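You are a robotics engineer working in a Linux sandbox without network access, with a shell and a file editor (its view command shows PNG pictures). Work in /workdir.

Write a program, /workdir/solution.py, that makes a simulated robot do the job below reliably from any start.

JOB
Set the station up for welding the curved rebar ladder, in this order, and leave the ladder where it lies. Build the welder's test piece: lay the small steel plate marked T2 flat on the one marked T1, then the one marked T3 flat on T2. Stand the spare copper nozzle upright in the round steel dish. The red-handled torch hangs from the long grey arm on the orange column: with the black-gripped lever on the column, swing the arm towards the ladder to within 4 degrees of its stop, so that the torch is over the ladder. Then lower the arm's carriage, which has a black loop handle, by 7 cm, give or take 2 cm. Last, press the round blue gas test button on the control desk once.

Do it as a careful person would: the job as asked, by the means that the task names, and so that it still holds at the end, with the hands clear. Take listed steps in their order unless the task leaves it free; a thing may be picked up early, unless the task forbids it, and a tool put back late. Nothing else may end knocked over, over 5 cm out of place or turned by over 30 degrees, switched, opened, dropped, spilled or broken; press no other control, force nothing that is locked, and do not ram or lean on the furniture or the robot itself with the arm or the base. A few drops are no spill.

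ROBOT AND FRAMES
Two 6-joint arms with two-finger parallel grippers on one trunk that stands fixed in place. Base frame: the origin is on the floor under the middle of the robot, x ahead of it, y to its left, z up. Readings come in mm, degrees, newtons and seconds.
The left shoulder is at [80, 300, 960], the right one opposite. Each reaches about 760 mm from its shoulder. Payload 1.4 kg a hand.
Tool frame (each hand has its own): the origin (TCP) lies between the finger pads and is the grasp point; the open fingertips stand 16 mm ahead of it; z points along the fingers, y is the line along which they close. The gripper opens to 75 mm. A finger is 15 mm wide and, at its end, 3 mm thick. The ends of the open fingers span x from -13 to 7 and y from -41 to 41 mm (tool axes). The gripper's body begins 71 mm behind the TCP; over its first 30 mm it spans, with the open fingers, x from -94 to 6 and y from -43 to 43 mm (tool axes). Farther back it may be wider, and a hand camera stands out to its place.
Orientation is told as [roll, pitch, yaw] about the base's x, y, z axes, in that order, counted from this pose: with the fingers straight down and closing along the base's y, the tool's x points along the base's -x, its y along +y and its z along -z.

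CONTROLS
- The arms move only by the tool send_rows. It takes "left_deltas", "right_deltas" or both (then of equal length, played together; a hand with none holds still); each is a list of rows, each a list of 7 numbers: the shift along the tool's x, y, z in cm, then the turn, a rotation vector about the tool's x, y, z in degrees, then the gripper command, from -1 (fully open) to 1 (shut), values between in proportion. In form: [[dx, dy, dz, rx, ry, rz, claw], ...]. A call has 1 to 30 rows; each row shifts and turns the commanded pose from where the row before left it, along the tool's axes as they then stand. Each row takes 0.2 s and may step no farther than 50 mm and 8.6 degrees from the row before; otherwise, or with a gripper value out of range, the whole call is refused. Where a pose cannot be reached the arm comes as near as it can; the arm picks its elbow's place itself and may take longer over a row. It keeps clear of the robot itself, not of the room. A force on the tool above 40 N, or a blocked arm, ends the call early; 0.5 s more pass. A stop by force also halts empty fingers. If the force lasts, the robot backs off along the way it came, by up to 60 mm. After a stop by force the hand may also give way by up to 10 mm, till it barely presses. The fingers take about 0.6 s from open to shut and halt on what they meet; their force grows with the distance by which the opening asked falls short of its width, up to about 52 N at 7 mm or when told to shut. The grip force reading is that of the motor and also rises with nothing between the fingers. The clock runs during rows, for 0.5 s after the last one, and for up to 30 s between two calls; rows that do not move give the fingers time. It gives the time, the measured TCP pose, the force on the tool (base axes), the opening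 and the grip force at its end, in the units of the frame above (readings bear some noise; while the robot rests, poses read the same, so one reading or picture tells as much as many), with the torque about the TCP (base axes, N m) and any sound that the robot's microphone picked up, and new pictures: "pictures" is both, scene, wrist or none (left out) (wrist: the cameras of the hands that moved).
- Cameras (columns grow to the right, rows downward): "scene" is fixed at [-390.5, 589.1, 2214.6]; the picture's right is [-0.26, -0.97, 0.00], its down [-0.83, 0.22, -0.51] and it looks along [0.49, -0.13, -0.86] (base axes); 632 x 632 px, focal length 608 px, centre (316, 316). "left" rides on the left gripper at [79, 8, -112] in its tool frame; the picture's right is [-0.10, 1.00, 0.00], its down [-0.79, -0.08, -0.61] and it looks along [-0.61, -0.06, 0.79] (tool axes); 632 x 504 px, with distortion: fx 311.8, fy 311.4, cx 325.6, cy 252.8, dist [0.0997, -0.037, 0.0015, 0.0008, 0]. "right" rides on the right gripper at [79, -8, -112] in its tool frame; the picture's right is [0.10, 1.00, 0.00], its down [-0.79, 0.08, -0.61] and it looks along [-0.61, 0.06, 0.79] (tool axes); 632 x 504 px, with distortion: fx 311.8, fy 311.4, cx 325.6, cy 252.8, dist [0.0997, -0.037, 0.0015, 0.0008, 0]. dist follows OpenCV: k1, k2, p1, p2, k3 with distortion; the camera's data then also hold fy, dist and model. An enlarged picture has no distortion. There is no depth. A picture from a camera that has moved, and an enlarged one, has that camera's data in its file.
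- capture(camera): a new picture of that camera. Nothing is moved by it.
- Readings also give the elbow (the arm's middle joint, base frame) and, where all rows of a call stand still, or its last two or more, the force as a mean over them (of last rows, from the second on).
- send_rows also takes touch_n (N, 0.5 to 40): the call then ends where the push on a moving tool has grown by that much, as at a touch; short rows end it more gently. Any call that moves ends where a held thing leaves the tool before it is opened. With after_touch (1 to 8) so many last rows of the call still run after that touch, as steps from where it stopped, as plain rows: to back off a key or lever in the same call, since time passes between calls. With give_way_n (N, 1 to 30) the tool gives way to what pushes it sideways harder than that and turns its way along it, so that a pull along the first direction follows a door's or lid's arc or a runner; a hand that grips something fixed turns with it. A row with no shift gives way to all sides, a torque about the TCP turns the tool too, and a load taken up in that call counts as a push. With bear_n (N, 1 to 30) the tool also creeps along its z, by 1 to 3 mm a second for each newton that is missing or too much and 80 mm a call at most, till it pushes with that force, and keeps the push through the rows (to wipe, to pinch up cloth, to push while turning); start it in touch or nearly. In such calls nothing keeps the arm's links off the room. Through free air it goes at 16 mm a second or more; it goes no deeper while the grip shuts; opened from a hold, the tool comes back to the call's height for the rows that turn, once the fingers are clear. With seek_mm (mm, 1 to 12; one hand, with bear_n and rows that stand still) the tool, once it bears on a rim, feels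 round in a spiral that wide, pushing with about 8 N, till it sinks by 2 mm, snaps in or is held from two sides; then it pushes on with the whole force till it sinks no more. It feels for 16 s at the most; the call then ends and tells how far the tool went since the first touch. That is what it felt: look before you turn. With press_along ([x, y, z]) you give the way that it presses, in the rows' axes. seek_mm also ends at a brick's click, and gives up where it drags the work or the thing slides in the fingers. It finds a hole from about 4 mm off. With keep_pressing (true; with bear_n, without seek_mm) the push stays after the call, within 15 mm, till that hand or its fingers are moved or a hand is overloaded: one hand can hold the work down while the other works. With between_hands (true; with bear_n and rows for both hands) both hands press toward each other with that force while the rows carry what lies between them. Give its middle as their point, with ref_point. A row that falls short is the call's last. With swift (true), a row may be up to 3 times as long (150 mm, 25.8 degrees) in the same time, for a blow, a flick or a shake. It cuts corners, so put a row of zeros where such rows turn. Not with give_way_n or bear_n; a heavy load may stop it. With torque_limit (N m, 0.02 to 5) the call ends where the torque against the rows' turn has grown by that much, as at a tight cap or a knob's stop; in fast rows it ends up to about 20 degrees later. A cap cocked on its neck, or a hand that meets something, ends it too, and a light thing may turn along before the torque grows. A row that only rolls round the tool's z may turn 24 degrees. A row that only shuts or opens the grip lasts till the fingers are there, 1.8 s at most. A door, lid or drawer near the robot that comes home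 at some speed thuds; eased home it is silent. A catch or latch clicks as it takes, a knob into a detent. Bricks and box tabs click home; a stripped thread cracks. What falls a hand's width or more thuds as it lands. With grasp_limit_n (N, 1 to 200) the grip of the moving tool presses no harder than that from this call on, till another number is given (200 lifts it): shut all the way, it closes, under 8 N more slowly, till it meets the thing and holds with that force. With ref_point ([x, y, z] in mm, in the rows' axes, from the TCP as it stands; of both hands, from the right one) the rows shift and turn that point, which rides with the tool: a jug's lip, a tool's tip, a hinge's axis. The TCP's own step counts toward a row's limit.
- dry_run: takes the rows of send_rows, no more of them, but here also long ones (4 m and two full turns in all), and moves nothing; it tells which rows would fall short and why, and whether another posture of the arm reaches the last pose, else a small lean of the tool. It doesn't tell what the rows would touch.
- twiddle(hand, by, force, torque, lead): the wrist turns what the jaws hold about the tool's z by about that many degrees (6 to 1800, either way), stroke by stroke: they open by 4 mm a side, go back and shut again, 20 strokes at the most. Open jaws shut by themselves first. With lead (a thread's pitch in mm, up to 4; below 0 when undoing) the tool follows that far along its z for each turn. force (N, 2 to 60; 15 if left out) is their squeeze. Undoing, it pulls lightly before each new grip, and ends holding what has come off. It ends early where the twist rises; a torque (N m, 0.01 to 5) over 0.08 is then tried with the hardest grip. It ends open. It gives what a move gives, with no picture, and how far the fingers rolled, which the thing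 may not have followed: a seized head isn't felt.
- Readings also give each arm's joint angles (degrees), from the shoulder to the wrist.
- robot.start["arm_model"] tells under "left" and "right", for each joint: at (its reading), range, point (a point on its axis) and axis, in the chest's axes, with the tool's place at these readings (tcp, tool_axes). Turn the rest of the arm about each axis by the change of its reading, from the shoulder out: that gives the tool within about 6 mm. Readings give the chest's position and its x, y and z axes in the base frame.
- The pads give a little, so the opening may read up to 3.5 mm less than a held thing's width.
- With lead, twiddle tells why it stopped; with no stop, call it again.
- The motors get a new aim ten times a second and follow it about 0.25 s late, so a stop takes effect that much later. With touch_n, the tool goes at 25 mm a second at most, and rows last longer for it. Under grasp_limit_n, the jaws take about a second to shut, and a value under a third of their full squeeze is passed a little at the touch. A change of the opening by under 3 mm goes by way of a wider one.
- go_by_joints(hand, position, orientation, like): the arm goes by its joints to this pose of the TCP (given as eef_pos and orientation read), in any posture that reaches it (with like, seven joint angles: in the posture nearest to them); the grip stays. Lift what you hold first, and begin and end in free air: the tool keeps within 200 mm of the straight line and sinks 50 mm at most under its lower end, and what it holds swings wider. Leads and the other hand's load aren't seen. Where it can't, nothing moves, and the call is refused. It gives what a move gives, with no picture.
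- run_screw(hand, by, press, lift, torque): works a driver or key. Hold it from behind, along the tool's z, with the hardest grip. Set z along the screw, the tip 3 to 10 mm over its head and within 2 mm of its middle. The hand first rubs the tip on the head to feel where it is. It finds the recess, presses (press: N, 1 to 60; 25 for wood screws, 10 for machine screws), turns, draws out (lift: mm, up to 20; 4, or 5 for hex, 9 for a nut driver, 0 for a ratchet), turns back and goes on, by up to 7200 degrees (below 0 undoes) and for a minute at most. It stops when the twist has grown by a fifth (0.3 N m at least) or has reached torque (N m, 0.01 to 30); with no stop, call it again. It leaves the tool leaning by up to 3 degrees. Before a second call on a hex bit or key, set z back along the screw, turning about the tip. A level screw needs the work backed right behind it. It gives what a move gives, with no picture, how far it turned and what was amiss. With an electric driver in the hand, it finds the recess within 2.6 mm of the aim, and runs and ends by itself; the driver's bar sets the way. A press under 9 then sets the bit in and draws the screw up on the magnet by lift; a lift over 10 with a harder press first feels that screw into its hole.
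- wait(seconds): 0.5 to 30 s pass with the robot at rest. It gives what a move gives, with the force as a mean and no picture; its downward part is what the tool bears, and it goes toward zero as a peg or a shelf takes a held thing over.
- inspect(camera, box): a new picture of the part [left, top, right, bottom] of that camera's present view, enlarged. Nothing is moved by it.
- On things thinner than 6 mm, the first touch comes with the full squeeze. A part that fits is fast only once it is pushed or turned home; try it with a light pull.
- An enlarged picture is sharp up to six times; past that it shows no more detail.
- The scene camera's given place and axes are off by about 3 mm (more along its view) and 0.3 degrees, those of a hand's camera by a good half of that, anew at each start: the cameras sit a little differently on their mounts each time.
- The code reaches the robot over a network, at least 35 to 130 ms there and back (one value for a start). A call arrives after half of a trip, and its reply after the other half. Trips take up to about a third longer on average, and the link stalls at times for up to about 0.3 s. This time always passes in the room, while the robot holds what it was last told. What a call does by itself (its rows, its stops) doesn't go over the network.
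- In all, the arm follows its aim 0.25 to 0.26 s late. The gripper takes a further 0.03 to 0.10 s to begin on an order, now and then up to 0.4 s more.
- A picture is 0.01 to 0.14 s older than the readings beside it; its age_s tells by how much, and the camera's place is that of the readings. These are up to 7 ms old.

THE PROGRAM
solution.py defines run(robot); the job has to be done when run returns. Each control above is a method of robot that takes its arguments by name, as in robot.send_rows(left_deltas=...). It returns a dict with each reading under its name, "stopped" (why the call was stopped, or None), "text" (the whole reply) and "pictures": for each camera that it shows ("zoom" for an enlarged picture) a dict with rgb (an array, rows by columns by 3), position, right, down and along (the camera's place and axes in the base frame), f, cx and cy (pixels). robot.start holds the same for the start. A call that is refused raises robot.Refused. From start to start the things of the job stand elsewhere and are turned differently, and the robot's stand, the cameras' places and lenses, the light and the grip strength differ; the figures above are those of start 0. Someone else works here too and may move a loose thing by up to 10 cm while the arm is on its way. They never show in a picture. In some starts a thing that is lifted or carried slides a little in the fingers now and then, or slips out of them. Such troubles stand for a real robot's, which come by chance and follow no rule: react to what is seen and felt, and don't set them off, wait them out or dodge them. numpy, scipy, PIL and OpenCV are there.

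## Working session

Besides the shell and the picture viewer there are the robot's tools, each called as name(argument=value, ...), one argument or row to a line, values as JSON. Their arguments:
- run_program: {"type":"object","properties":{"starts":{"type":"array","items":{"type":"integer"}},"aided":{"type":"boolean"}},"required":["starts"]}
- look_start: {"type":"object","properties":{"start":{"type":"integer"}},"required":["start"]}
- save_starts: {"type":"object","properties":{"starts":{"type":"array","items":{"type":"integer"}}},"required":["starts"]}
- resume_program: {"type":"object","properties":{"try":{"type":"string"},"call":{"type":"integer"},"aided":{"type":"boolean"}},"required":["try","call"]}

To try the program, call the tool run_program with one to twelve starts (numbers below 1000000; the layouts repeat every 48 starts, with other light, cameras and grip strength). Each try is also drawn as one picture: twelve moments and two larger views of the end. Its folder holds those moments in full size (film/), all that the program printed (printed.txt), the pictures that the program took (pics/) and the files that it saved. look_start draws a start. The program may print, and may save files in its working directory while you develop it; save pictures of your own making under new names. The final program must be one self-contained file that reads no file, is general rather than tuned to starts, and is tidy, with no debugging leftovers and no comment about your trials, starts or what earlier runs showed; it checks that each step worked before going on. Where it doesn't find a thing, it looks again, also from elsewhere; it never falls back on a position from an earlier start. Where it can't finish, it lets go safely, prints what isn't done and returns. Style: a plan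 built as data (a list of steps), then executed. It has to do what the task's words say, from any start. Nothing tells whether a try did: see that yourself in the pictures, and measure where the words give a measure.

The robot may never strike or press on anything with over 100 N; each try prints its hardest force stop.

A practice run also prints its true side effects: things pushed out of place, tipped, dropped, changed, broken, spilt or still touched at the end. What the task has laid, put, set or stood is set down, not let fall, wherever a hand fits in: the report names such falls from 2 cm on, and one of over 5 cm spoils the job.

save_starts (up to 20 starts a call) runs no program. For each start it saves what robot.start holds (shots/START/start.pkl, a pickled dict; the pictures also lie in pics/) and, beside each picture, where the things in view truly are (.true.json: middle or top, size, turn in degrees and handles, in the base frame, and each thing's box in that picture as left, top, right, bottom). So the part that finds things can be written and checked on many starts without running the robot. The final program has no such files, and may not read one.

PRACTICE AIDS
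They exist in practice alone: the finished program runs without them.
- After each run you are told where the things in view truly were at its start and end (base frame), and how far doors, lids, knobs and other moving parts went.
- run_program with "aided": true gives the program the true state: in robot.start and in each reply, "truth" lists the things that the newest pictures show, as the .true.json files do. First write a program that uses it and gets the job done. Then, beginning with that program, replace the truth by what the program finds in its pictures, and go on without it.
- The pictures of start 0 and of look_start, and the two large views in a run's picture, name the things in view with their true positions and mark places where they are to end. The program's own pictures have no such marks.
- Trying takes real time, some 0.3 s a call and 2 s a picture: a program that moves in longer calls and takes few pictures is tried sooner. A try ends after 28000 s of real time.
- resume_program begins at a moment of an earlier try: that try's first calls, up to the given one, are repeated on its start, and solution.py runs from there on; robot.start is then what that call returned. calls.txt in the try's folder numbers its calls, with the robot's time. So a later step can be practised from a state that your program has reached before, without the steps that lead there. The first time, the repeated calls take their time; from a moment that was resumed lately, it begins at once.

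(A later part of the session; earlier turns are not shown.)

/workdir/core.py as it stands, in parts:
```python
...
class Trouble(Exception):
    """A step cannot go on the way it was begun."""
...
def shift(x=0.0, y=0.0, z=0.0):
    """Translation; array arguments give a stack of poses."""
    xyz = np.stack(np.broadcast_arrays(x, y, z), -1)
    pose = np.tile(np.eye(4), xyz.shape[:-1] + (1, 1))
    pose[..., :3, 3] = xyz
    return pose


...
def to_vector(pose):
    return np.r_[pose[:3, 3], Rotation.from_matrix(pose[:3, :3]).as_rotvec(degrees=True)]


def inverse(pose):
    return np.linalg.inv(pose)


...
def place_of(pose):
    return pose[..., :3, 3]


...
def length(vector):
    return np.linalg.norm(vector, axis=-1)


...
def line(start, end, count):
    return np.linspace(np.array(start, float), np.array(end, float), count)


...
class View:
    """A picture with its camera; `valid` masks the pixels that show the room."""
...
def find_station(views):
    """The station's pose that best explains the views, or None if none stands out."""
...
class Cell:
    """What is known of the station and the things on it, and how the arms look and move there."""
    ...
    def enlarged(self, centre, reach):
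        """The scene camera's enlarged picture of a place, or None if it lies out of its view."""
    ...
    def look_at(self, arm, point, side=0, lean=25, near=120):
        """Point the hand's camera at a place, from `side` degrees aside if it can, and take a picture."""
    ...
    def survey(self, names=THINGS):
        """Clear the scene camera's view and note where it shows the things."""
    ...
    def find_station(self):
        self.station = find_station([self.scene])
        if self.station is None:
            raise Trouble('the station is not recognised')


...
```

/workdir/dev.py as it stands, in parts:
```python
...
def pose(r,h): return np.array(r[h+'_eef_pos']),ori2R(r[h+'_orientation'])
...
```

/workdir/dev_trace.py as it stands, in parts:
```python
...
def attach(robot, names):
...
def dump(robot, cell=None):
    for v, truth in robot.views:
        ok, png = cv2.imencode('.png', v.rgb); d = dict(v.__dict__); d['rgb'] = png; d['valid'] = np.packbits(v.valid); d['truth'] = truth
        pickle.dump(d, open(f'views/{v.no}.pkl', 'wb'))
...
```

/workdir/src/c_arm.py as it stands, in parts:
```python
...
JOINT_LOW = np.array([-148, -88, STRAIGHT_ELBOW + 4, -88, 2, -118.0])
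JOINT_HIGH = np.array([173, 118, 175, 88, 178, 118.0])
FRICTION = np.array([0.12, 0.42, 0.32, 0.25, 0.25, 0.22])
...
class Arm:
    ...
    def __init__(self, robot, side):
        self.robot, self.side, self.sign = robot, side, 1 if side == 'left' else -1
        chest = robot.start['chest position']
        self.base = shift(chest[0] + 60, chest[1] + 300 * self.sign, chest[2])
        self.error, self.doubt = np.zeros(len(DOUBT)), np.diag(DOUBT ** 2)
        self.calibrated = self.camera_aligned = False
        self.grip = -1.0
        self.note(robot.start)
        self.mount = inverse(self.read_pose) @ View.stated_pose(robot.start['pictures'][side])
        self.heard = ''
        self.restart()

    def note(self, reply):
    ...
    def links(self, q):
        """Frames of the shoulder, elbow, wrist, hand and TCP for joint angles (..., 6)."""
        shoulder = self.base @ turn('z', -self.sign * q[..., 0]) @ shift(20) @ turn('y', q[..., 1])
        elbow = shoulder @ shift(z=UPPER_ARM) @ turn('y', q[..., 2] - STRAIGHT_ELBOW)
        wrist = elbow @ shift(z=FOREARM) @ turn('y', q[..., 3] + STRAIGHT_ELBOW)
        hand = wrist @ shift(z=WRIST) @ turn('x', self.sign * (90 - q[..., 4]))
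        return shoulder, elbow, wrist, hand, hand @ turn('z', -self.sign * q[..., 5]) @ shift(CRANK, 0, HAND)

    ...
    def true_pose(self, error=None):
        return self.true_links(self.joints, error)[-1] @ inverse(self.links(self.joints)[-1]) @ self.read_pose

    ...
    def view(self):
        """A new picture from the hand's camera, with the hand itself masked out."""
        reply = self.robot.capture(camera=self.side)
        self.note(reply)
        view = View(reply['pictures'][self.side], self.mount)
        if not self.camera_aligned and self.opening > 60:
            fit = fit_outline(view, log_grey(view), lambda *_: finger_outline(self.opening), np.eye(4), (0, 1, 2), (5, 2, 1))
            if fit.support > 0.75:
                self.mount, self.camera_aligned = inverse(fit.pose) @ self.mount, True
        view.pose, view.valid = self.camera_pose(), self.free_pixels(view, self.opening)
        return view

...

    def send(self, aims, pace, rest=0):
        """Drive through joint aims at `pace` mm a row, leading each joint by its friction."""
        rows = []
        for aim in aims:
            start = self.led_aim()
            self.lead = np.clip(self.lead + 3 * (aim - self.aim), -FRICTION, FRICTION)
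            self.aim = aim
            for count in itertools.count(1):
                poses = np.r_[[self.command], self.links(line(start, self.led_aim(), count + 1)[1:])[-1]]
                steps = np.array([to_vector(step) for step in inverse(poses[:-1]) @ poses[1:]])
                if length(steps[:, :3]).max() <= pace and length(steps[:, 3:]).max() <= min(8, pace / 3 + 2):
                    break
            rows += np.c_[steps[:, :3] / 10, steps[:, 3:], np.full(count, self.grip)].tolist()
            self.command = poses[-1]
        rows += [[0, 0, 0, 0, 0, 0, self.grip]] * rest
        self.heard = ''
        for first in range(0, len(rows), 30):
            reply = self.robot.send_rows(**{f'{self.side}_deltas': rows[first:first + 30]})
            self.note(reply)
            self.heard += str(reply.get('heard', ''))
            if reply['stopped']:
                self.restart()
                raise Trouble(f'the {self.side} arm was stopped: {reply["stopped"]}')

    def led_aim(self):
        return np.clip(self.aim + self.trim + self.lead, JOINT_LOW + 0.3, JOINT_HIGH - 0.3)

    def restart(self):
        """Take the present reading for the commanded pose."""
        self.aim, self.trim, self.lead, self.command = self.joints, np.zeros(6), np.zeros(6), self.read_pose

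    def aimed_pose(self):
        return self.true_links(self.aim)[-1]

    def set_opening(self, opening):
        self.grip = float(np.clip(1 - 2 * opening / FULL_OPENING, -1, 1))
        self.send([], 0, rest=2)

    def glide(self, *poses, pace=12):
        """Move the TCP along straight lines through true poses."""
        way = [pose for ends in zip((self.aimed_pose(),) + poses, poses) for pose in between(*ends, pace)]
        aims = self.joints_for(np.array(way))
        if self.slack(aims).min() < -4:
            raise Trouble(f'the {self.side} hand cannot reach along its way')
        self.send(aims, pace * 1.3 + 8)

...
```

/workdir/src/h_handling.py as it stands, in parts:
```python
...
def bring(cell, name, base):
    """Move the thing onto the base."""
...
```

```bash
cd /workdir && cat src/f_cell.py src/g_planning.py
```

```text
# ---------------------------------------------------------------- the robot at the station

PLATES = ('T1', 'T2', 'T3')
THINGS = PLATES + ('nozzle', 'dish')
TILES = [(x, y, TABLE_Z) for x in (160, 410) for y in (-1340, -1110, -880, -650, -420)]


def solid_of(name, pose):
    if name == 'dish':
        return [block(name, pose @ turn('z', yaw), (-71, -29, 0), (71, 29, DISH_HEIGHT)) for yaw in (0, 45, 90, 135)]
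    corners = NOZZLE if name == 'nozzle' else PLATE_CORNERS
    return [block(name, pose, corners.min(0), corners.max(0))]


def pointing_at(arm, point, leans, distances):
    """Hand poses whose fingers point at the point, with the yaw (from straight out), lean and distance of each."""
    outward = point[:2] - place_of(arm.base)[:2]
    yaw, lean, distance = grid((-60, -40, -20, 0, 20, 40, 60), leans, distances)
    heading = np.degrees(np.arctan2(outward[1], outward[0])) + yaw
    return shift(*point) @ turn('z', heading) @ turn('y', 180 - lean) @ shift(z=-distance), yaw, lean, distance


class Cell:
    """What is known of the station and the things on it, and how the arms look and move there."""

    def __init__(self, robot):
        self.robot, self.arms = robot, [Arm(robot, 'left'), Arm(robot, 'right')]
        self.scene = View(robot.start['pictures']['scene'])
        self.station = self.table = None
        self.places, self.hints, self.parked = {}, [], set()
        self.boom = None

    def under(self, name, pose):
        """What the thing would rest on in this pose."""
        return ['table'] + [other for other, place in self.places.items() if other in PLATES and other != name
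                            and apart(place, pose) < 30 and place[2, 3] < pose[2, 3] - 5]

    # ---- moving

    def surroundings(self, arm, without=(), load=(), alone=False, boom=None):
        """What the arm has to keep clear of; `alone` leaves the other arm out."""
        boom = boom or self.boom
        booms = [boom] if boom else zip(*grid(np.linspace(*SWING_RANGE, 3), HANDLE_RANGE))
        solids = fixed_solids(self.station) + [solid for boom in booms for solid in boom_solids(self.station, *boom)]
        solids += [solid for name, pose in self.places.items() for solid in solid_of(name, pose)]
        for other in self.arms:
            if other is not arm and not alone:
                centres, radii = other.spheres(other.joints, other.opening)
                solids += [block('arm', shift(*c), [-r] * 3, [r] * 3, r) for c, r in zip(centres, radii + 15) if r > 25]
        return Surroundings(arm, [solid for solid in solids if solid.name not in without], load)

    def go(self, arm, goal, **around):
        """Take the arm to these joint angles through free air."""
        way = self.surroundings(arm, **around).route(goal, 25 if arm.calibrated else 60)
        self.parked.discard(arm)
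        arm.send(way, 45)

    def park(self, arm):
        """Fold the arm where it is clear of everything and hides least from the scene camera."""
        if arm in self.parked:
            return
        points = apply(self.station, np.column_stack(grid(np.arange(60, 460, 60), np.arange(-1420, -500, 60), 900)))
        q = np.array([np.r_[azimuth, posture] for azimuth in range(-120, 21, 10) for posture in FOLDED])
        centres, radii = arm.spheres(q, arm.opening)
        sights = (points - self.scene.eye) / length(points - self.scene.eye)[:, None]
        offsets = centres[:, radii > 25] - self.scene.eye
        aside = length(offsets)[..., None] ** 2 - (offsets @ sights.T) ** 2
        hidden = (aside < (radii[radii > 25, None] + 30) ** 2).any(1).mean(1)
        cramped = np.maximum(90 - self.surroundings(arm, without=['robot']).clearance(q), 0)
        self.go(arm, q[np.argmin(400 * hidden + cramped + abs(q[:, 0] + 40) / 15)])
        self.parked.add(arm)

    # ---- looking

    def enlarged(self, centre, reach):
        """The scene camera's enlarged picture of a place, or None if it lies out of its view."""
        pixel, half = self.scene.project([centre])[0], reach / self.scene.grain(centre)
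        size = self.scene.rgb.shape[0]
        if (pixel < -half / 2).any() or (pixel > size + half / 2).any():
            return None
        corner = np.clip(pixel - half, 0, size - 2 * half)
        box = [int(value) for value in np.r_[corner, corner + 2 * half]]
        return View(self.robot.inspect(camera='scene', box=box)['pictures']['zoom'])

    def look_at(self, arm, point, side=0, lean=25, near=120):
        """Point the hand's camera at a place, from `side` degrees aside if it can, and take a picture."""
        poses, yaws, leans, distances = pointing_at(arm, point, range(5, 60, 10), range(90, 420, 30))
        q = arm.joints_for(poses)
        usable = (self.surroundings(arm).clearance(q) > (35 if arm.calibrated else 70)) & (arm.slack(q) > 4)
        if not usable.any():
            raise Trouble(f'the {arm.side} hand finds no place to look from')
        cost = abs(distances - near) + 3 * abs(leans - lean) + 1.5 * abs(yaws - side)
        self.go(arm, q[np.where(usable, cost, np.inf).argmin()])
        view = arm.view()
        self.table.locate(arm, view)
        return view

    def take_note(self, view, names, centre, reach):
        """Note where the view shows things near the centre; returns the names of those it shows."""
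        found = {}
        if set(names) & set(PLATES):
            for z in sorted({TABLE_Z} | {self.level_of(name) for name in names if name in PLATES}):
                for fit, mark in find_plates(view, centre, reach, z):
                    if mark and (mark not in found or z == self.level_of(mark)):
                        found[mark] = fit
                    elif not mark:
                        self.hints.append(place_of(fit.pose))
        if 'dish' in names:
            found['dish'] = find_dish(view, centre, reach)
        if 'nozzle' in names:
            found['nozzle'] = find_nozzle(view, centre, reach)
        found = {name: fit for name, fit in found.items() if fit}
        self.places.update({name: fit.pose for name, fit in found.items()})
        return set(found)

    def level_of(self, name):
        return TABLE_Z + 10 * round((self.places[name][2, 3] - TABLE_Z) / 10) if name in self.places else TABLE_Z

    def survey(self, names=THINGS):
        """Clear the scene camera's view and note where it shows the things."""
        for arm in self.arms:
            self.park(arm)
        views = [(centre, self.enlarged(centre, 230)) for centre in apply(self.station, TILES)]
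        views = [(centre, view) for centre, view in views if view]
        self.table = self.table or TableMap(self.station, [view for _, view in views])
        return set().union(*[self.take_note(view, names, centre, 150) for centre, view in views])

    def leads(self, name):
        """Places worth a close look for the thing, the likeliest first."""
        if name in self.places:
            yield place_of(self.places[name])
        if name in self.survey([name]):
            yield place_of(self.places[name])
        self.places.pop(name, None)
        known = [place_of(pose) for pose in self.places.values()]
        for hint in list(self.hints) * (name in PLATES):
            if all(length(hint - place) > 40 for place in known):
                known.append(hint)
                yield hint
        yield from apply(self.station, TILES)

    def find(self, name, arm=None):
        """Place the thing by a close look with a hand's camera; returns the arm that saw it."""
        for point in self.leads(name):
            looker = min(self.arms, key=lambda a: length(point - place_of(a.base)) - 150 * (a is arm))
            self.make_room_for(looker)
            for side, lean, near in ((0, 25, 140), (40, 35, 200)):
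                try:
                    view = self.look_at(looker, point, side, lean, near)
                except Trouble:
                    continue
                if name in self.take_note(view, [name], point, 150):
                    return looker
        raise Trouble(f'{name} is nowhere to be seen')

    def make_room_for(self, arm):
        for other in self.arms:
            if other is not arm:
                self.park(other)

    def find_station(self):
        self.station = find_station([self.scene])
        if self.station is None:
            raise Trouble('the station is not recognised')


# ---------------------------------------------------------------- choosing how to move a thing

Grips = namedtuple('Grips', 'tool opening cost')
Move = namedtuple('Move', 'cost arm tool opening spot')
TIP_GAP = 1.5


def plate_grips():
    """Ways to pinch a plate by its sides or by its ends: the tool in the plate's frame."""
    opening, lean, back = grid((56, 66, FULL_OPENING), (-25, -10, 5, 20, 28, 35, 40, 44, 48, 51, 53.5, 57, 62, 68),
                               (0, 7, 14, 20, 25))
    by_ends = opening > PLATE[0]
    keep = ~by_ends | (back < 20)
    ahead = np.interp(lean, (-25, 0, 45, 68), (-9, -6, 2, 9))
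    tool = turn('z', 90 * by_ends) @ shift(ahead - back, 0, TIP_GAP) @ tool_pose(0, lean)
    cost = abs(lean - 20) / 10 + np.maximum(lean - 51, 0) / 3 + back ** 2 / 50 + 6 * by_ends + 2 * (opening < 60)
    return Grips(tool[keep], opening[keep], cost[keep])


def nozzle_grips():
    """Ways to pinch the upright nozzle."""
    lean, height = grid((-20, 0, 15, 30, 40, 48, 55, 60, 65, 70), (27, 38, 48))
    tool = shift(np.interp(lean, (-20, 0, 50, 70), (-10, -7, 4, 9)), 0, height) @ tool_pose(0, lean)
    return Grips(tool, np.full(len(tool), 60), abs(lean - 30) / 10 + (height - 27) ** 2 / 50)


def hovering(name, tool, laden):
    """Where the hand waits before it closes in on this pose, or after it leaves it."""
    up, back = [(26, 16), (26, 6), (15, 45), (40, 12)][2 * (name == 'nozzle') + laden]
    return shift(z=up) @ tool @ shift(z=-back)


def effort(cell, arm, name, poses, grips):
    """The cost of holding the thing at each pose (rows) by each grip (columns); infinite where it cannot be done."""
    tools = poses[:, None] @ grips.tool
    q = arm.joints_for(np.stack([tools, hovering(name, tools, False), hovering(name, tools, True)], 2))
    slack = arm.slack(q).min(-1)
    around = cell.surroundings(arm, without=[name], alone=True)
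    cost = np.maximum(11 - slack, 0) / 2 + np.nan_to_num(abs(q[..., 0, 4] - 90)) / 20
    clear = np.zeros(slack.shape)
    for opening in np.unique(grips.opening):
        some = (slack > 1) & (grips.opening == opening)
        if some.any():
            clear[some] = around.clearance(q[some][:, :2], opening, touching=cell.under(name, poses[0])).min(-1)
    return np.where(clear > 3, cost + np.maximum(14 - clear, 0) / 2, np.inf)


def goals_on(cell, base):
    """Poses in which a thing may be set on the base, and how far each is from the best."""
    pose = cell.places[base]
    if base == 'dish':
        radius, heading, yaw = grid((0, 15, 30), range(0, 360, 45), range(0, 360, 10))
        keep = (radius > 0) | (heading == 0)
        goals = shift(*place_of(pose)) @ turn('z', heading) @ flat(radius, 0, DISH_FLOOR, yaw - heading)
        return goals[keep], radius[keep] ** 2 / 100
    x, y, yaw = np.array([(x, y, yaw) for x, y in ((0, 0), (6, 0), (-6, 0), (0, 5), (0, -5))
                          for yaw in range(0, 360, 10)]).T
    return pose @ flat(x, y, PLATE[2], yaw), abs(wrap(yaw, 180)) ** 0.5 + np.hypot(x, y)


def free_spots(cell, name):
    """Places on the bare table where the thing may be put down for a while."""
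    x, y = grid(np.arange(TABLE_FRONT + 38, 400, 20), np.arange(TABLE_RIGHT + 60, TABLE_LEFT - 60, 20))
    points = apply(cell.station, np.c_[x, y, np.full(len(x), TABLE_Z)])
    solids = cell.surroundings(None, without=[name, 'table'], alone=True).solids
    room = np.min([gap(solid, points + (0, 0, 5)) for solid in solids], 0)
    return shift(*points[(room > 58) & (cell.table.bare_around(x, y) > 48)].T)


def plan_move(cell, name, base):
    """The next move that brings the thing onto the base, or first to a free spot; None if it is out of reach."""
    grips = nozzle_grips() if name == 'nozzle' else plate_grips()
    alike = turn('z', np.arange(0, 360, 10 if name == 'nozzle' else 180))
    goals, flaws = goals_on(cell, base)
    taking, laying, tools, moves = {}, {}, {}, []
    for arm in cell.arms:
        costs = grips.cost + effort(cell, arm, name, cell.places[name] @ alike, grips)
        taking[arm], tools[arm] = costs.min(0), alike[costs.argmin(0)] @ grips.tool
        laying[arm] = (flaws[:, None] + effort(cell, arm, name, goals, grips)).min(0)
        k = (taking[arm] + laying[arm]).argmin()
        moves.append(Move(taking[arm][k] + laying[arm][k], arm, tools[arm][k], grips.opening[k], None))
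    if min(move.cost for move in moves) > 28:
        spots = free_spots(cell, name)
        detours = (apart(spots, cell.places[name]) + apart(spots, cell.places[base])) / 100
        for first, second in itertools.product(cell.arms, repeat=2):
            if np.isinf(taking[first]).all() or np.isinf(laying[second]).all():
                continue
            far = np.maximum(apart(spots, first.base), apart(spots, second.base))
            for i in np.argsort(detours + np.maximum(far - 560, 0) / 15)[:24:3]:
                poses = spots[i] @ turn('z', np.arange(0, 360, 15))
                onward = (grips.cost + laying[second] + effort(cell, second, name, poses, grips)).min(1)
                onward = np.full(24, onward.min()) if name == 'nozzle' else np.minimum(onward, np.roll(onward, 12))
                costs = 20 + detours[i] + taking[first] + effort(cell, first, name, poses, grips) + onward[:, None]
                j, k = np.unravel_index(costs.argmin(), costs.shape)
                spot = poses[j] @ grips.tool[k] @ inverse(tools[first][k])
                moves.append(Move(costs[j, k], first, tools[first][k], grips.opening[k], spot))
    best = min(moves, key=lambda move: move.cost)
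    return best if np.isfinite(best.cost) else None


def best_goal(cell, arm, name, goals, flaws, tool, opening):
    """The goal that suits the hand's present hold best, or None if it reaches none."""
    costs = flaws + effort(cell, arm, name, goals, Grips(tool[None], np.array([opening]), 0))[:, 0]
    return goals[costs.argmin()] if np.isfinite(costs).any() else None
```

```bash
cd /workdir && cat src/h_handling.py src/i_controls.py; cat dev_head.py e4.py devlog.py dev_trace.py mk.sh build.sh
```

```text
# ---------------------------------------------------------------- picking and placing

def body_of(name):
    """Points that outline a thing, in its own frame."""
    if name == 'nozzle':
        return NOZZLE[::2]
    return np.r_[np.column_stack(grid(np.linspace(-35, 35, 5), (-22.5, 0, 22.5), [0])), PLATE_CORNERS[4:]]


def refit(view, name, pose, free, outline=None):
    """The thing's pose fitted anew to a close view, or None if it does not lie about there."""
    fit = fit_outline(view, log_grey(view), outline or outline_for(name, pose), pose, free, (7, 4, 2, 1.2))
    near = length(place_of(fit.pose) - place_of(pose)) < 14
    return fit.pose if fit.support > 0.55 and fit.shown > 0.25 and near else None


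def pick(cell, name, move):
    """Close the hand on the thing and lift it; returns the thing's pose in the tool frame."""
    arm, pose = move.arm, cell.places[name]
    arm.set_opening(move.opening)
    cell.go(arm, arm.joints_for(hovering(name, pose @ move.tool, False)))
    arm.settle(2.5)
    view = arm.view()
    pose = refit(view, name, pose, (0, 1, 2) if name == 'nozzle' else AT_ANY_HEIGHT)
    if pose is None:
        raise Trouble(f'{name} is no longer where it was')
    tool = pose @ move.tool
    if name != 'nozzle':
        arm.glide(shift(z=13) @ tool)
        arm.settle(0.7)
    arm.glide(tool, pace=8)
    arm.settle(1.5)
    held = inverse(arm.true_pose()) @ pose
    arm.set_opening(0)
    width = 2 * NOZZLE_RADIUS if name == 'nozzle' else PLATE[int(move.opening < PLATE[0])]
    if not width - 7 < arm.opening < width + 4:
        raise Trouble(f'the fingers did not get {name}')
    cell.load = arm, name, held
    arm.glide(shift(z=10) @ tool, hovering(name, tool, True), pace=8)
    arm.settle(3)
    return check_hold(cell, arm.view())


def check_hold(cell, view):
    """See how the thing sits in the fingers."""
    arm, name, held = cell.load
    pose = refit(view, name, arm.true_pose() @ held, IN_SPACE, nozzle_outline if name == 'nozzle' else plate_outline)
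    if pose is not None:
        cell.load = arm, name, inverse(arm.true_pose()) @ pose
    return cell.load[2]


def carry(cell, goal):
    """Bring the load to hover over its goal."""
    arm, name, held = cell.load
    cell.go(arm, arm.joints_for(hovering(name, goal @ inverse(held), True)), without=[name], load=apply(held, body_of(name)))
    arm.settle(2.5)


def set_down(cell, goal, opening):
    """Lower the load until it rests, let go and draw back."""
    arm, name, held = cell.load
    tool = goal @ inverse(held)
    arm.glide(shift(z=9) @ tool, pace=8)
    arm.settle(1.2)
    for depth in (5, 9, 13, 17, 21):
        arm.glide(shift(z=-depth) @ tool, pace=4)
        if arm.true_pose()[2, 3] > tool[2, 3] - depth + 3.5:
            break
    cell.places[name] = goal
    arm.set_opening(opening)
    cell.load = None
    arm.glide(shift(z=14) @ tool if name != 'nozzle' else tool, hovering(name, tool, False), pace=8)


def bring(cell, name, base):
    """Move the thing onto the base."""
    for _ in range(4):
        for thing in (base, name):
            if thing not in cell.places:
                cell.find(thing)
        move = plan_move(cell, name, base)
        arm = move.arm if move else None
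        if move is None or move.spot is None:
            cell.find(base, arm)
        looker = cell.find(name, arm)
        move = plan_move(cell, name, base)
        if move is None:
            raise Trouble(f'{name} is out of reach')
        if move.arm is not looker:
            cell.find(name, move.arm)
        held = pick(cell, name, move)
        if move.spot is not None:
            carry(cell, move.spot)
            check_hold(cell, move.arm.view())
            set_down(cell, move.spot, move.opening)
            continue
        goal = best_goal(cell, move.arm, name, *goals_on(cell, base), move.tool, move.opening)
        carry(cell, goal)
        view = move.arm.view()
        held = check_hold(cell, view)
        view.valid = move.arm.free_pixels(view, move.arm.opening, apply(held, body_of(name)))
        under = refit(view, base, cell.places[base], (0, 1) if base == 'dish' else ON_TABLE)
        if under is not None:
            goal = under @ inverse(cell.places[base]) @ goal
        set_down(cell, goal, move.opening)
        return


# ---------------------------------------------------------------- the lever, the carriage and the button

def lever_frame(station, boom):
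    """The middle of the lever's grip, x along it."""
    return boom_frame(station, boom.swing, LEVER_Z) @ flat(0, -np.mean(LEVER_GRIP), 0, -90)


def handle_frame(station, boom):
    """The middle of the loop handle's bar, x along it."""
    return boom_frame(station, boom.swing, boom.handle_z) @ shift(y=-HANDLE_OUT)


def dark_bar(view, frames, half, radius):
    """For each frame: how clearly a dark bar lies along its x, from 0 to 1."""
    axis = apply(frames, line((-half, 0, 0), (half, 0, 0), 9))
    aside = np.cross(frames[:, None, :3, 0], axis - view.eye)
    aside /= length(aside)[..., None]
    image = np.log(balanced(view).max(2) + 0.1)
    left, inner_left, inner_right, right = (view.sample(image, axis + aside * radius * part)
                                            for part in (-1.45, -0.6, 0.6, 1.45))
    contrast = sum(np.tanh(step / 0.5) for step in (left - inner_left, right - inner_right)) / 2
    return (contrast * view.sees(axis) * (inner_left + inner_right < 2 * np.log(0.6))).mean(-1)


def peak_of(values, scores):
    """The value in the middle of the scores' peak, or None if there is no clear one."""
    best = scores.argmax()
    parts, _ = ndimage.label(scores > 0.8 * scores[best])
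    if scores[best] < 0.5 or parts.max() > 1:
        return None
    return np.average(values, weights=parts * (scores - 0.8 * scores[best]))


def read_swing(station, view):
    swings = np.arange(SWING_RANGE[0] - 6, SWING_RANGE[1] + 6, 0.25)
    return peak_of(swings, dark_bar(view, lever_frame(station, Boom(swings, 0)), 36, LEVER_RADIUS))


def read_handle(station, view, swing):
    heights = np.arange(HANDLE_RANGE[0] - 20, HANDLE_RANGE[1] + 20)
    return peak_of(heights, dark_bar(view, handle_frame(station, Boom(swing, heights)), 50, HANDLE_RADIUS))


def plan_bar_grip(cell, arm, name, frame_at, booms):
    """The best grip (tool in the bar's frame) for taking a bar through these states, and its cost."""
    spin, tilt, flip, along = grid(range(0, 360, 15), range(-75, 76, 15), (0, 180), (-25, 0, 25))
    grips = shift(along) @ turn('x', spin) @ turn('y', tilt) @ turn('z', flip) @ shift(z=4)
    frames = np.array([frame_at(cell.station, boom) for boom in booms])
    slack = arm.slack(arm.joints_for(frames[:, None] @ grips)).min(0)
    keep = slack > 2
    if not keep.any():
        return None, np.inf
    grips, clear = grips[keep], 40
    for frame, boom in ((frames[0], booms[0]), (frames[-1], booms[-1])):
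        around = cell.surroundings(arm, alone=True, boom=boom)
        q = arm.joints_for(frame @ grips @ shift(z=[0, -25, -55])[:, None])
        clear = np.minimum(clear, around.clearance(q, FULL_OPENING, touching=[name]).min(0))
    pull = place_of(inverse(frames[0]) @ frames[1])
    by_friction = 1 - abs(grips[:, :3, 1] @ pull) / length(pull)
    cost = 10 * by_friction + abs(tilt[keep]) / 6 + abs(along[keep]) / 8 - clear - np.minimum(slack[keep], 12)
    cost = np.where(clear > 8, cost, np.inf)
    return grips[cost.argmin()], cost.min()
import sys, os, pickle, time
sys.path.insert(0, '/workdir')
from core import *
import core
from devlog import Log
import dev_trace
def run(robot):
    robot = dev_trace.attach(robot, dev_trace.NAMES)
    cell = core.Cell(robot); cell.load = None
    try:
        cell.find_station(); cell.survey()
        for name, base in (('T2', 'T1'), ('T3', 'T2'), ('nozzle', 'dish')):
            core.bring(cell, name, base)
            if name != 'nozzle': cell.find(name)
    except Trouble as e:
        print('trouble', e)
    finally:
        dev_trace.dump(robot)
import pickle, time
import numpy as np
class Log:
    """Robot proxy that writes each call's outcome to log.txt."""
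    def __init__(self, robot):
        self._r = robot; self.start = robot.start; self.Refused = robot.Refused; self.n = 0
        self.f = open('log.txt', 'w'); self.last = robot.start
    def say(self, *a):
        print(*a, file=self.f, flush=True)
    def __getattr__(self, name):
        fn = getattr(self._r, name)
        def call(**k):
            r = fn(**k); self.n += 1
            if 'left_eef_pos' in r: self.last = r
            if name == 'send_rows':
                h = 'left' if 'left_deltas' in k else 'right'
                rows = k[h + '_deltas']
                extra = {a: b for a, b in k.items() if 'deltas' not in a}
                notes = [l for l in r['text'].split('\n') if not l.startswith(('left_', 'right_', 'chest', 'time'))]
                self.say(f"#{self.n} t={r.get('time')} {h} rows={len(rows)} pos={r[h+'_eef_pos']} F={r[h+'_contact_force']} w={r[h+'_grip_width']} g={r[h+'_grasp_force']} stop={r['stopped']} {extra or ''} {' | '.join(notes)[:400]}")
            else:
                self.say(f'#{self.n} {name} {k}')
            return r
        return call
"""Wraps functions of core so that a try leaves a trace and its views."""
import core, pickle, time, functools, traceback, os, cv2
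import numpy as np
from devlog import Log
def brief(x):
    if isinstance(x, core.Arm): return x.side
    if isinstance(x, core.View): return f'view{getattr(x,"no","")}'
    if isinstance(x, (core.Cell, core.TableMap)): return ''
    if isinstance(x, core.Move): return f'Move({x.cost:.0f} {x.arm.side} open={x.opening} lean={np.degrees(np.arccos(-x.tool[2,2])):.0f} at={core.place_of(x.tool@core.FINGERTIP).round().tolist()} spot={brief(x.spot)})'
    if isinstance(x, core.Fit): return f'Fit({brief(x.pose)} sup={x.support:.2f} shown={x.shown:.2f})'
    if isinstance(x, np.ndarray):
        if x.shape == (4, 4):
            tilt = np.degrees(np.arccos(np.clip(x[2, 2], -1, 1)))
            return '<%.1f %.1f %.1f y%.0f t%.1f>' % (*x[:3, 3], core.yaw_of(x), tilt)
        return str(x.round(1).tolist()).replace(' ', '') if x.size < 8 else f'arr{x.shape}'
    if isinstance(x, (list, tuple, set)): return '[' + ' '.join(brief(y) for y in list(x)[:8]) + ']'
    if isinstance(x, float): return f'{x:.2f}'
    if callable(x): return getattr(x, '__name__', 'f')
    return str(x)
def attach(robot, names):
    robot = Log(robot); depth = [0]; os.makedirs('views', exist_ok=True); robot.views = []
    def wrap(owner, name):
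        fn = getattr(owner, name, None)
        if fn is None: return
        @functools.wraps(fn)
        def w(*a, **k):
            head = ' ' * depth[0] + f"{name}({' '.join(brief(x) for x in a)} {' '.join(f'{p}={brief(v)}' for p, v in k.items())})"
            n, t = robot.n, time.process_time(); big = name in BIG
            if big: robot.say(head + ' {')
            depth[0] += 1
            try: r = fn(*a, **k)
            except Exception as e:
                robot.say(head, 'RAISED', repr(e)); raise
            finally: depth[0] -= 1
            if isinstance(r, core.View) and not hasattr(r, 'no'):
                r.no = robot.n; robot.views.append((r, robot.last.get('truth')))
            extra = ''
            if name == 'settle': extra = brief(core.to_vector(core.inverse(a[0].aimed_pose()) @ a[0].true_pose())) + f' calls={robot.n - n}'
            if name == 'glide': extra = 'off' + brief(core.place_of(a[0].true_pose()) - core.place_of(a[0].aimed_pose()))
            if name == 'take_note': extra = ' '.join(f'{k}{brief(a[0].places[k])}' for k in r)
            dt = time.process_time() - t
            robot.say((' ' * depth[0] + '} ' + name) if big else head, '->', brief(r), extra, f'[{dt:.0f}s]' if dt > 2 else '')
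            return r
        setattr(owner, name, w)
    for n in names:
        o, _, f = n.rpartition('.')
        wrap(getattr(core, o) if o else core, f)
    fo = core.fit_outline
    def fit_outline(view, image, outline, pose, free, spans):
        r = fo(view, image, outline, pose, free, spans)
        if len(spans) >= 4: robot.say(' ' * depth[0], 'fit', brief(view), brief(pose), '->', brief(r), 'moved', brief(core.to_vector(core.inverse(pose) @ r.pose))); view.fits = getattr(view, 'fits', []) + [(np.array(outline(r.pose, view)), pose, r.pose)]
        return r
    core.fit_outline = fit_outline
    return robot
BIG = {'bring', 'pick', 'carry', 'set_down', 'find', 'survey', 'drag', 'swing_boom', 'lower_carriage', 'press_button', 'stack', 'stand_nozzle', 'recover', 'work_bar', 'right_nozzle'}
NAMES = list(BIG - {'find', 'survey'}) + ['Cell.find', 'Cell.survey', 'Cell.take_note', 'Cell.look_at', 'Cell.enlarged', 'Cell.park', 'Arm.view', 'Arm.settle', 'Arm.glide', 'TableMap.locate', 'plan_move', 'best_goal', 'check_hold', 'read_swing', 'read_handle', 'find_button', 'plan_drag']
def dump(robot, cell=None):
    for v, truth in robot.views:
        ok, png = cv2.imencode('.png', v.rgb); d = dict(v.__dict__); d['rgb'] = png; d['valid'] = np.packbits(v.valid); d['truth'] = truth
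        pickle.dump(d, open(f'views/{v.no}.pkl', 'wb'))
def load(path):
    d = pickle.load(open(path, 'rb')); v = core.View.__new__(core.View); d['rgb'] = cv2.imdecode(d['rgb'], 1)
    d['valid'] = np.unpackbits(d['valid'])[:d['rgb'].shape[0] * d['rgb'].shape[1]].reshape(d['rgb'].shape[:2]); v.__dict__.update(d); return v
#!/bin/bash
# mk.sh file: development build
cd /workdir; cat src/[a-y]_*.py > core.py; cat dev_head.py "$@" > solution.py; python3 -c "import core"
#!/bin/bash
# build.sh [extra files]: concatenates the parts
cd /workdir; cat src/[a-y]_*.py > core.py; cat core.py "$@" > solution.py
```

```bash
cd /workdir && python3 - <<'E'
import re
p='src/c_arm.py'; s=open(p).read()
s=s.replace("""        reply = self.robot.capture(camera=self.side)
        self.note(reply)
        view = View(reply['pictures'][self.side], self.mount)
""","""        view = View(self.robot.capture(camera=self.side)['pictures'][self.side], self.mount)
""")
open(p,'w').write(s)
p='src/f_cell.py'; s=open(p).read()
s=s.replace("        self.boom = None\n","        self.boom = self.load = None\n")
open(p,'w').write(s)
E
./mk.sh e4.py; cat e3.py; ls runs | tail -5; cat runs/012_start3/log.txt | cut -c1-260 | head -60
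```

```text
def run(robot):
    robot = Log(robot); say = robot.say
    cell = Cell(robot)
    cell.find_station()
    tiles = cell.survey()
    pickle.dump((cell.station, tiles, robot.start.get('truth')), open('tiles.pkl', 'wb'))
    arm = cell.arms[0]
    S = cell.station
    for p in ((150, -600, 900), (120, -400, 900)):
        cell.look_at(arm, apply(S, [p])[0], near=200); say('cal', arm.calibrated)
    cell.boom = Boom(25, 1258)
    views = []
    def part(name):
        return [(t.get('now')) for t in robot.last.get('truth', []) if name in t['name']]
    def look(point, leans):
        poses, yaws, ln, d = pointing_at(arm, point, leans, range(120, 420, 30))
        q = arm.joints_for(poses)
        ok = (cell.surroundings(arm).clearance(q) > 35) & (arm.slack(q) > 4)
        cost = abs(d - 180) + 3 * abs(ln - leans[0]) + abs(yaws)
        cell.go(arm, q[np.where(ok, cost, np.inf).argmin()])
        v = arm.view(); views.append(v); return v
    v = look(place_of(lever_frame(S, cell.boom)), (10, 25, 40, 55)); say('swing', read_swing(S, v), part('lever'))
    booms = [Boom(x, 1258) for x in np.linspace(25, -6, 5)]
    g, cost = plan_bar_grip(cell, arm, 'lever', lever_frame, booms)
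    P = lever_frame(S, cell.boom) @ g
    cell.go(arm, arm.joints_for(P @ shift(z=-55)))
    arm.glide([P]); arm.settle(P, 2); views.append(arm.view())
    arm.set_opening(0)
    say('after grip', to_vector(inverse(P) @ arm.true_pose()).round(1))
    for x in (23, 21, 19, 16, 13, 10, 7, 4, 2, 0, -1.5, -3, -4.5, -6):
        stop = arm.glide([lever_frame(S, Boom(x, 1258)) @ g], pace=6)
        b = place_of(inverse(S) @ arm.true_pose() @ inverse(g))
        say('cmd', x, 'at', round(np.degrees(np.arctan2(b[1], b[0])) + 107, 1), b.round())
        if stop: break
    now = np.degrees(np.arctan2(b[1], b[0])) + 107
    arm.glide([lever_frame(S, Boom(now, 1258)) @ g], pace=6)
    arm.set_opening(75)
    cell.boom = Boom(0, 1258)
    arm.glide([lever_frame(S, Boom(now, 1258)) @ g @ shift(z=-55)])
    v = look(place_of(lever_frame(S, cell.boom)), (10, 25, 40, 55)); say('swing', read_swing(S, v), part('lever'))
    v = look(place_of(handle_frame(S, cell.boom)), (80, 65, 95, 110)); say('handle', read_handle(S, v, 0), part('carriage'))
    booms = [Boom(0, x) for x in np.linspace(1258, 1160, 5)]
    g, cost = plan_bar_grip(cell, arm, 'handle', handle_frame, booms)
    P = handle_frame(S, cell.boom) @ g
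    cell.go(arm, arm.joints_for(P @ shift(z=-55)))
    arm.glide([P]); arm.settle(P, 2); views.append(arm.view())
    arm.set_opening(0)
    say('after grip', to_vector(inverse(P) @ arm.true_pose()).round(1))
    for x in range(1248, 1120, -10):
        stop = arm.glide([handle_frame(S, Boom(0, x)) @ g], pace=6)
        b = place_of(inverse(S) @ arm.true_pose() @ inverse(g))
        say('cmd', x, 'at', b.round(1))
        if stop or b[2] < 1192: break
    arm.glide([handle_frame(S, Boom(0, b[2])) @ g], pace=6)
    say('relaxed', place_of(inverse(S) @ arm.true_pose() @ inverse(g)).round(1))
    arm.set_opening(75)
    cell.boom = Boom(0, b[2])
    arm.glide([handle_frame(S, cell.boom) @ g @ shift(z=-55)])
    v = look(place_of(handle_frame(S, cell.boom)), (80, 65, 95, 110)); say('handle', read_handle(S, v, 0), part('carriage'))
    B = apply(S, [GAS_BUTTON])[0]
    v = look(B, (10, 0, 25))
    arm.set_opening(0)
    poses, yaws, ln, d = pointing_at(arm, B, (0, 10, 20, 30), [0])
    poses = poses @ shift(-1, 0, -16)
    q = arm.joints_for(poses)
    clear = np.minimum(cell.surroundings(arm).clearance(q, touching=['desk']), 30) + np.minimum(arm.slack(q), 15) - ln / 5 - abs(yaws) / 20
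    P = poses[clear.argmax()]
    cell.go(arm, arm.joints_for(shift(z=35) @ P)); arm.glide([shift(z=12) @ P]); arm.settle(shift(z=12) @ P)
    views.append(arm.view())
    for dz in range(6, -31, -3):
        arm.glide([shift(z=dz) @ P], pace=3)
        say('cmd', dz, (place_of(arm.true_pose()) - place_of(P)).round(1))
        if place_of(arm.true_pose())[2] - place_of(P)[2] > dz + 14: break
    arm.glide([shift(z=40) @ P])
    pickle.dump((S, views), open('views.pkl', 'wb'))
010_start9
011_start1
011_start5
012_start20
012_start3
survey( ) {
#1 t=5.3 left rows=17 pos=[305.9, 505.1, 1066.4] F=[1.1, 0.6, -2.6] w=75.0 g=0.0 stop=None  left joints allow a turn about the tool's z of: [120.0, -120.0]
 park( left ) -> None  
#2 t=8.9 right rows=15 pos=[305.5, -505.3, 1067.1] F=[1.2, -0.1, -0.3] w=74.8 g=0.1 stop=None  right joints allow a turn about the tool's z of: [120.0, -120.0]
 park( right ) -> None  
#3 inspect {'camera': 'scene', 'box': [38, 271, 183, 416]}
 enlarged( [427.3,-376.0,900.0] 230 ) -> view3  
#4 inspect {'camera': 'scene', 'box': [93, 288, 249, 444]}
 enlarged( [428.0,-146.0,900.0] 230 ) -> view4  
#5 inspect {'camera': 'scene', 'box': [155, 308, 322, 474]}
 enlarged( [428.7,84.0,900.0] 230 ) -> view5  
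#6 inspect {'camera': 'scene', 'box': [225, 331, 401, 507]}
 enlarged( [429.4,314.0,900.0] 230 ) -> view6  
#7 inspect {'camera': 'scene', 'box': [304, 358, 488, 542]}
 enlarged( [430.2,544.0,900.0] 230 ) -> view7  
#8 inspect {'camera': 'scene', 'box': [0, 315, 154, 469]}
 enlarged( [677.3,-376.8,900.0] 230 ) -> view8  
#9 inspect {'camera': 'scene', 'box': [25, 336, 193, 504]}
 enlarged( [678.0,-146.8,900.0] 230 ) -> view9  
#10 inspect {'camera': 'scene', 'box': [90, 361, 271, 542]}
 enlarged( [678.7,83.2,900.0] 230 ) -> view10  
#11 inspect {'camera': 'scene', 'box': [164, 390, 358, 583]}
 enlarged( [679.4,313.2,900.0] 230 ) -> view11  
#12 inspect {'camera': 'scene', 'box': [251, 425, 454, 628]}
 enlarged( [680.1,543.2,900.0] 230 ) -> view12  
 take_note( view3 [T1 T2 T3 nozzle dish] [427.3,-376.0,900.0] 150 ) -> [nozzle] nozzle<584.2 -373.1 900.0 y0 t0.0> 
 take_note( view4 [T1 T2 T3 nozzle dish] [428.0,-146.0,900.0] 150 ) -> [T3] T3<483.8 -51.0 900.0 y54 t0.0> 
 take_note( view5 [T1 T2 T3 nozzle dish] [428.7,84.0,900.0] 150 ) -> [T1 T3] T1<386.6 90.6 900.0 y46 t0.0> T3<483.7 -51.1 900.0 y54 t0.0> 
 take_note( view6 [T1 T2 T3 nozzle dish] [429.4,314.0,900.0] 150 ) -> [T2] T2<491.9 309.0 900.0 y43 t0.0> 
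 take_note( view7 [T1 T2 T3 nozzle dish] [430.2,544.0,900.0] 150 ) -> []  
 take_note( view8 [T1 T2 T3 nozzle dish] [677.3,-376.8,900.0] 150 ) -> [nozzle] nozzle<584.4 -372.7 900.0 y0 t0.0> 
 take_note( view9 [T1 T2 T3 nozzle dish] [678.0,-146.8,900.0] 150 ) -> []  
 take_note( view10 [T1 T2 T3 nozzle dish] [678.7,83.2,900.0] 150 ) -> []  
 take_note( view11 [T1 T2 T3 nozzle dish] [679.4,313.2,900.0] 150 ) -> []  
 take_note( view12 [T1 T2 T3 nozzle dish] [680.1,543.2,900.0] 150 ) -> []  
} survey -> [nozzle T2 T1 T3]  [5s]
bring( T2 T1 ) {
 plan_move( T2 T1 ) -> Move(2 left open=66.0 lean=20 at=[-2.0, 0.0, 2.0] spot=None)  [4s]
 find( T1 left ) {
  park( right ) -> None  
#13 t=25.4 left rows=30 pos=[332.8, 123.9, 1037.0] F=[3.4, -1.5, 3.0] w=75.0 g=0.1 stop=None  left joints allow a turn about the tool's z of: [120.0, -120.0]
#14 capture {'camera': 'left'}
   view(left ) RAISED KeyError('left_orientation')
  look_at( left [386.6,90.6,900.0] 0 25 140 ) RAISED KeyError('left_orientation')
 find( T1 left ) RAISED KeyError('left_orientation')
bring( T2 T1 ) RAISED KeyError('left_orientation')
```

run_program(
  starts=[3,20],
  aided=true,
)

```text
start 3: the program ran to its end; ended at 40 s after 19 calls; force stops 0; side effects: none; picture: runs/013_start3/film.png
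truly, at the start (base frame, mm): steel test coupon middle [495.0, 304.0, 905.0], turned -137.0 degrees; steel test coupon middle [389.0, 84.0, 905.0], turned 46.0 degrees; steel test coupon middle [486.0, -59.0, 905.0], turned 54.0 degrees; copper gas nozzle middle [587.0, -384.0, 936.0], turned -117.0 degrees; steel parts dish middle [611.0, -218.0, 921.0], turned 38.0 degrees; torch swing lever middle [273.0, 952.0, 1192.0], turned to 25.0 degrees (shut 0.0, open 32.0); torch lift carriage middle [279.0, 909.0, 1257.0], slid to 90.0 (shut -8.0, open 100.0); gas test button middle [18.0, 725.0, 930.0], slid to -0.0 (shut 0.0, open 5.0); curved rebar ladder middle [1295.0, -295.0, 913.0], turned 180.0 degrees; wire brush middle [605.0, 460.0, 920.0], turned -87.0 degrees; spanner middle [665.0, 390.0, 904.0], turned -96.0 degrees; ribbed cross bar middle [595.0, 27.0, 904.0], turned -88.0 degrees; ribbed cross bar middle [625.0, 39.0, 904.0], turned -89.0 degrees; ribbed cross bar middle [655.0, 51.0, 904.0], turned -91.0 degrees
truly, at the end (base frame, mm): steel test coupon middle [453.0, 313.0, 905.0], turned -141.0 degrees; steel test coupon middle [389.0, 84.0, 905.0], turned 46.0 degrees; steel test coupon middle [486.0, -59.0, 905.0], turned 54.0 degrees; copper gas nozzle middle [587.0, -384.0, 936.0], turned -117.0 degrees; steel parts dish middle [611.0, -218.0, 921.0], turned 38.0 degrees; torch swing lever middle [273.0, 952.0, 1192.0], turned to 25.0 degrees (shut 0.0, open 32.0); torch lift carriage middle [279.0, 909.0, 1257.0], slid to 90.0 (shut -8.0, open 100.0); gas test button middle [18.0, 725.0, 930.0], slid to -0.0 (shut 0.0, open 5.0); curved rebar ladder middle [1295.0, -295.0, 913.0], turned 180.0 degrees; wire brush middle [605.0, 460.0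, 920.0], turned -87.0 degrees; spanner middle [665.0, 390.0, 904.0], turned -96.0 degrees; ribbed cross bar middle [595.0, 27.0, 904.0], turned -88.0 degrees; ribbed cross bar middle [625.0, 39.0, 904.0], turned -89.0 degrees; ribbed cross bar middle [655.0, 51.0, 904.0], turned -91.0 degrees; near outer centring finger middle [779.0, 189.0, 904.0], slid to 0.0 (shut 0.0, open 170.0)
truly, parts that move: torch swing lever turns from 0 (shut) to 32 (open) degrees: 25 at the start, 25 to 25 on the way, 25 at the end; torch lift carriage slides from -8 (shut) to 100 (open) mm: 90 at the start, 90 to 90 on the way, 90 at the end; gas test button slides from 0 (shut) to 5 (open) mm: -0 at the start, -0 to -0 on the way, -0 at the end; weld button slides from 0 (shut) to 5 (open) mm: -0 at the start, -0 to -0 on the way, -0 at the end; pusher valve knob turns from 0 (shut) to 76 (open) degrees: 0 at the start, 0 to 0 on the way, 0 at the end; clamp valve knob turns from 0 (shut) to 76 (open) degrees: 0 at the start, 0 to 0 on the way, 0 at the end; near outer centring finger slides from 0 (shut) to 170 (open) mm: 0 at the start, 0 to 0 on the way, 0 at the end
trouble T2 is no longer where it was

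start 20: the simulator could not run this start; take another
```

```bash
cd /workdir && cat > lg.sh <<'E'
#!/bin/bash
# lg.sh run [from-pattern]: compact log
sed -e 's/ *\(left\|right\) joints allow.*\]//' -e 's/ stop=None//' $1/log.txt | grep -v 'inspect {\|enlarged(\|capture {\|-> \[\]  *$' | cut -c1-${2:-230}
E
chmod +x lg.sh; ./lg.sh runs/013_start3 | tail -30
```

```text
 take_note( view6 [T1 T2 T3 nozzle dish] [429.4,314.0,900.0] 150 ) -> [T2] T2<491.9 309.0 900.0 y43 t0.0> 
 take_note( view8 [T1 T2 T3 nozzle dish] [677.3,-376.8,900.0] 150 ) -> [nozzle] nozzle<584.4 -372.7 900.0 y0 t0.0> 
} survey -> [nozzle T3 T2 T1]  [6s]
bring( T2 T1 ) {
 plan_move( T2 T1 ) -> Move(2 left open=66.0 lean=20 at=[-2.0, 0.0, 2.0] spot=None)  [4s]
 find( T1 left ) {
  park( right ) -> None  
#13 t=25.3 left rows=30 pos=[332.6, 123.9, 1036.0] F=[2.8, -1.0, 2.9] w=75.0 g=0.0
   view(left ) -> view14  
   locate( left view14 ) -> True  
  look_at( left [386.6,90.6,900.0] 0 25 140 ) -> view14  
  take_note( view14 [T1] [386.6,90.6,900.0] 150 ) -> [T1] T1<385.1 91.0 900.0 y46 t0.0> 
 } find -> left  
 find( T2 left ) {
  park( right ) -> None  
#15 t=30.0 left rows=14 pos=[435.1, 297.7, 1044.4] F=[-4.0, -0.3, -2.4] w=75.0 g=0.1
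   view(left ) -> view16  
   locate( left view16 ) -> True  
  look_at( left [491.9,309.0,900.0] 0 25 140 ) -> view16  
  take_note( view16 [T2] [491.9,309.0,900.0] 150 ) -> [T2] T2<491.2 309.1 900.0 y43 t0.0> 
 } find -> left  
 plan_move( T2 T1 ) -> Move(1 left open=66.0 lean=20 at=[-2.0, 0.0, 2.0] spot=None)  [4s]
 pick( T2 Move(1 left open=66.0 lean=20 at=[-2.0, 0.0, 2.0] spot=None) ) {
#17 t=36.5 left rows=2 pos=[435.4, 297.6, 1044.8] F=[-1.0, -0.4, -1.2] w=66.2 g=0.0
#18 t=40.4 left rows=17 pos=[490.9, 300.5, 963.7] F=[-5.2, 0.2, -1.9] w=66.2 g=0.0
  settle(left 2.50 ) -> None [-1.6,0.3,0.6,0.2,-0.4,-0.2] calls=0 
  view(left ) -> view19  
   fit view19 <491.2 309.1 900.0 y43 t0.0> -> Fit(<480.2 304.2 911.1 y40 t0.0> sup=0.18 shown=1.00) moved [-11.4,4.0,11.1,0.0,0.0,-3.8]
 pick( T2 Move(1 left open=66.0 lean=20 at=[-2.0, 0.0, 2.0] spot=None) ) RAISED Trouble('T2 is no longer where it was')
bring( T2 T1 ) RAISED Trouble('T2 is no longer where it was')
```

```bash
cd /workdir && python3 - <<'E'
p='src/c_arm.py'; s=open(p).read()
old=s[s.index("    def send(self, aims"):s.index("    def aimed_pose")]
new='''    def send(self, aims, pace, rest=0):
        """Drive through joint aims at `pace` mm a row, leading each joint by its friction."""
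        rows = []
        for aim in aims:
            self.aim, self.lead = aim, np.clip(self.lead + 3 * (aim - self.aim), -FRICTION, FRICTION)
            led = np.clip(aim + self.trim + self.lead, JOINT_LOW + 0.3, JOINT_HIGH - 0.3)
            for count in range(1, 100):
                poses = np.r_[[self.command], self.links(line(self.led, led, count + 1)[1:])[-1]]
                steps = np.array([to_vector(step) for step in inverse(poses[:-1]) @ poses[1:]])
                if length(steps[:, :3]).max() <= pace and length(steps[:, 3:]).max() <= min(8, pace / 3 + 2):
                    break
            rows += np.c_[steps[:, :3] / 10, steps[:, 3:], np.full(count, self.grip)].tolist()
            self.led, self.command = led, poses[-1]
        rows += [[0, 0, 0, 0, 0, 0, self.grip]] * rest
        self.clicked = False
        for first in range(0, len(rows), 30):
            reply = self.robot.send_rows(**{f'{self.side}_deltas': rows[first:first + 30]})
            self.note(reply)
            self.clicked |= 'click' in reply['text']
            if reply['stopped']:
                self.restart()
                raise Trouble(f'the {self.side} arm was stopped: {reply["stopped"]}')

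    def restart(self):
        """Take the present reading for the commanded pose."""
        self.aim, self.led, self.command = self.joints, self.joints, self.read_pose
        self.trim, self.lead = np.zeros(6), np.zeros(6)

    def relax(self):
        """Stop pushing: aim at where the arm has got to."""
        self.send([self.joints], 12)

'''
s=s.replace(old,new).replace("        self.heard = ''\n        self.restart()","        self.clicked = False\n        self.restart()")
open(p,'w').write(s)
p='src/h_handling.py'; s=open(p).read()
s=s.replace("    cell.places[name] = goal\n    arm.set_opening(opening)","    cell.places[name] = goal\n    arm.relax()\n    arm.set_opening(opening)")
open(p,'w').write(s)
E
cat > e4.py <<'E'
def run(robot):
    robot = dev_trace.attach(robot, dev_trace.NAMES)
    cell = core.Cell(robot)
    try:
        cell.find_station(); cell.survey()
        for name, base in (('T2', 'T1'), ('T3', 'T2'), ('nozzle', 'dish')):
            for attempt in range(3):
                try:
                    core.bring(cell, name, base)
                    arm = min(cell.arms, key=lambda a: length(place_of(a.true_pose()) - place_of(cell.places[name])))
                    cell.look_at(arm, place_of(cell.places[name]), 0, 15, 100)
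                    cell.look_at(arm, place_of(cell.places[name]), 40, 35, 140)
                    break
                except Trouble as e:
                    print('trouble', e)
                    for arm in cell.arms:
                        if arm.grip > 0:
                            if arm.opening > 10: return
                            cell.load = None
                            arm.glide(shift(z=30) @ arm.true_pose())
                            arm.set_opening(75)
    finally:
        dev_trace.dump(robot)
E
./mk.sh e4.py
```

```text
(no output)
```

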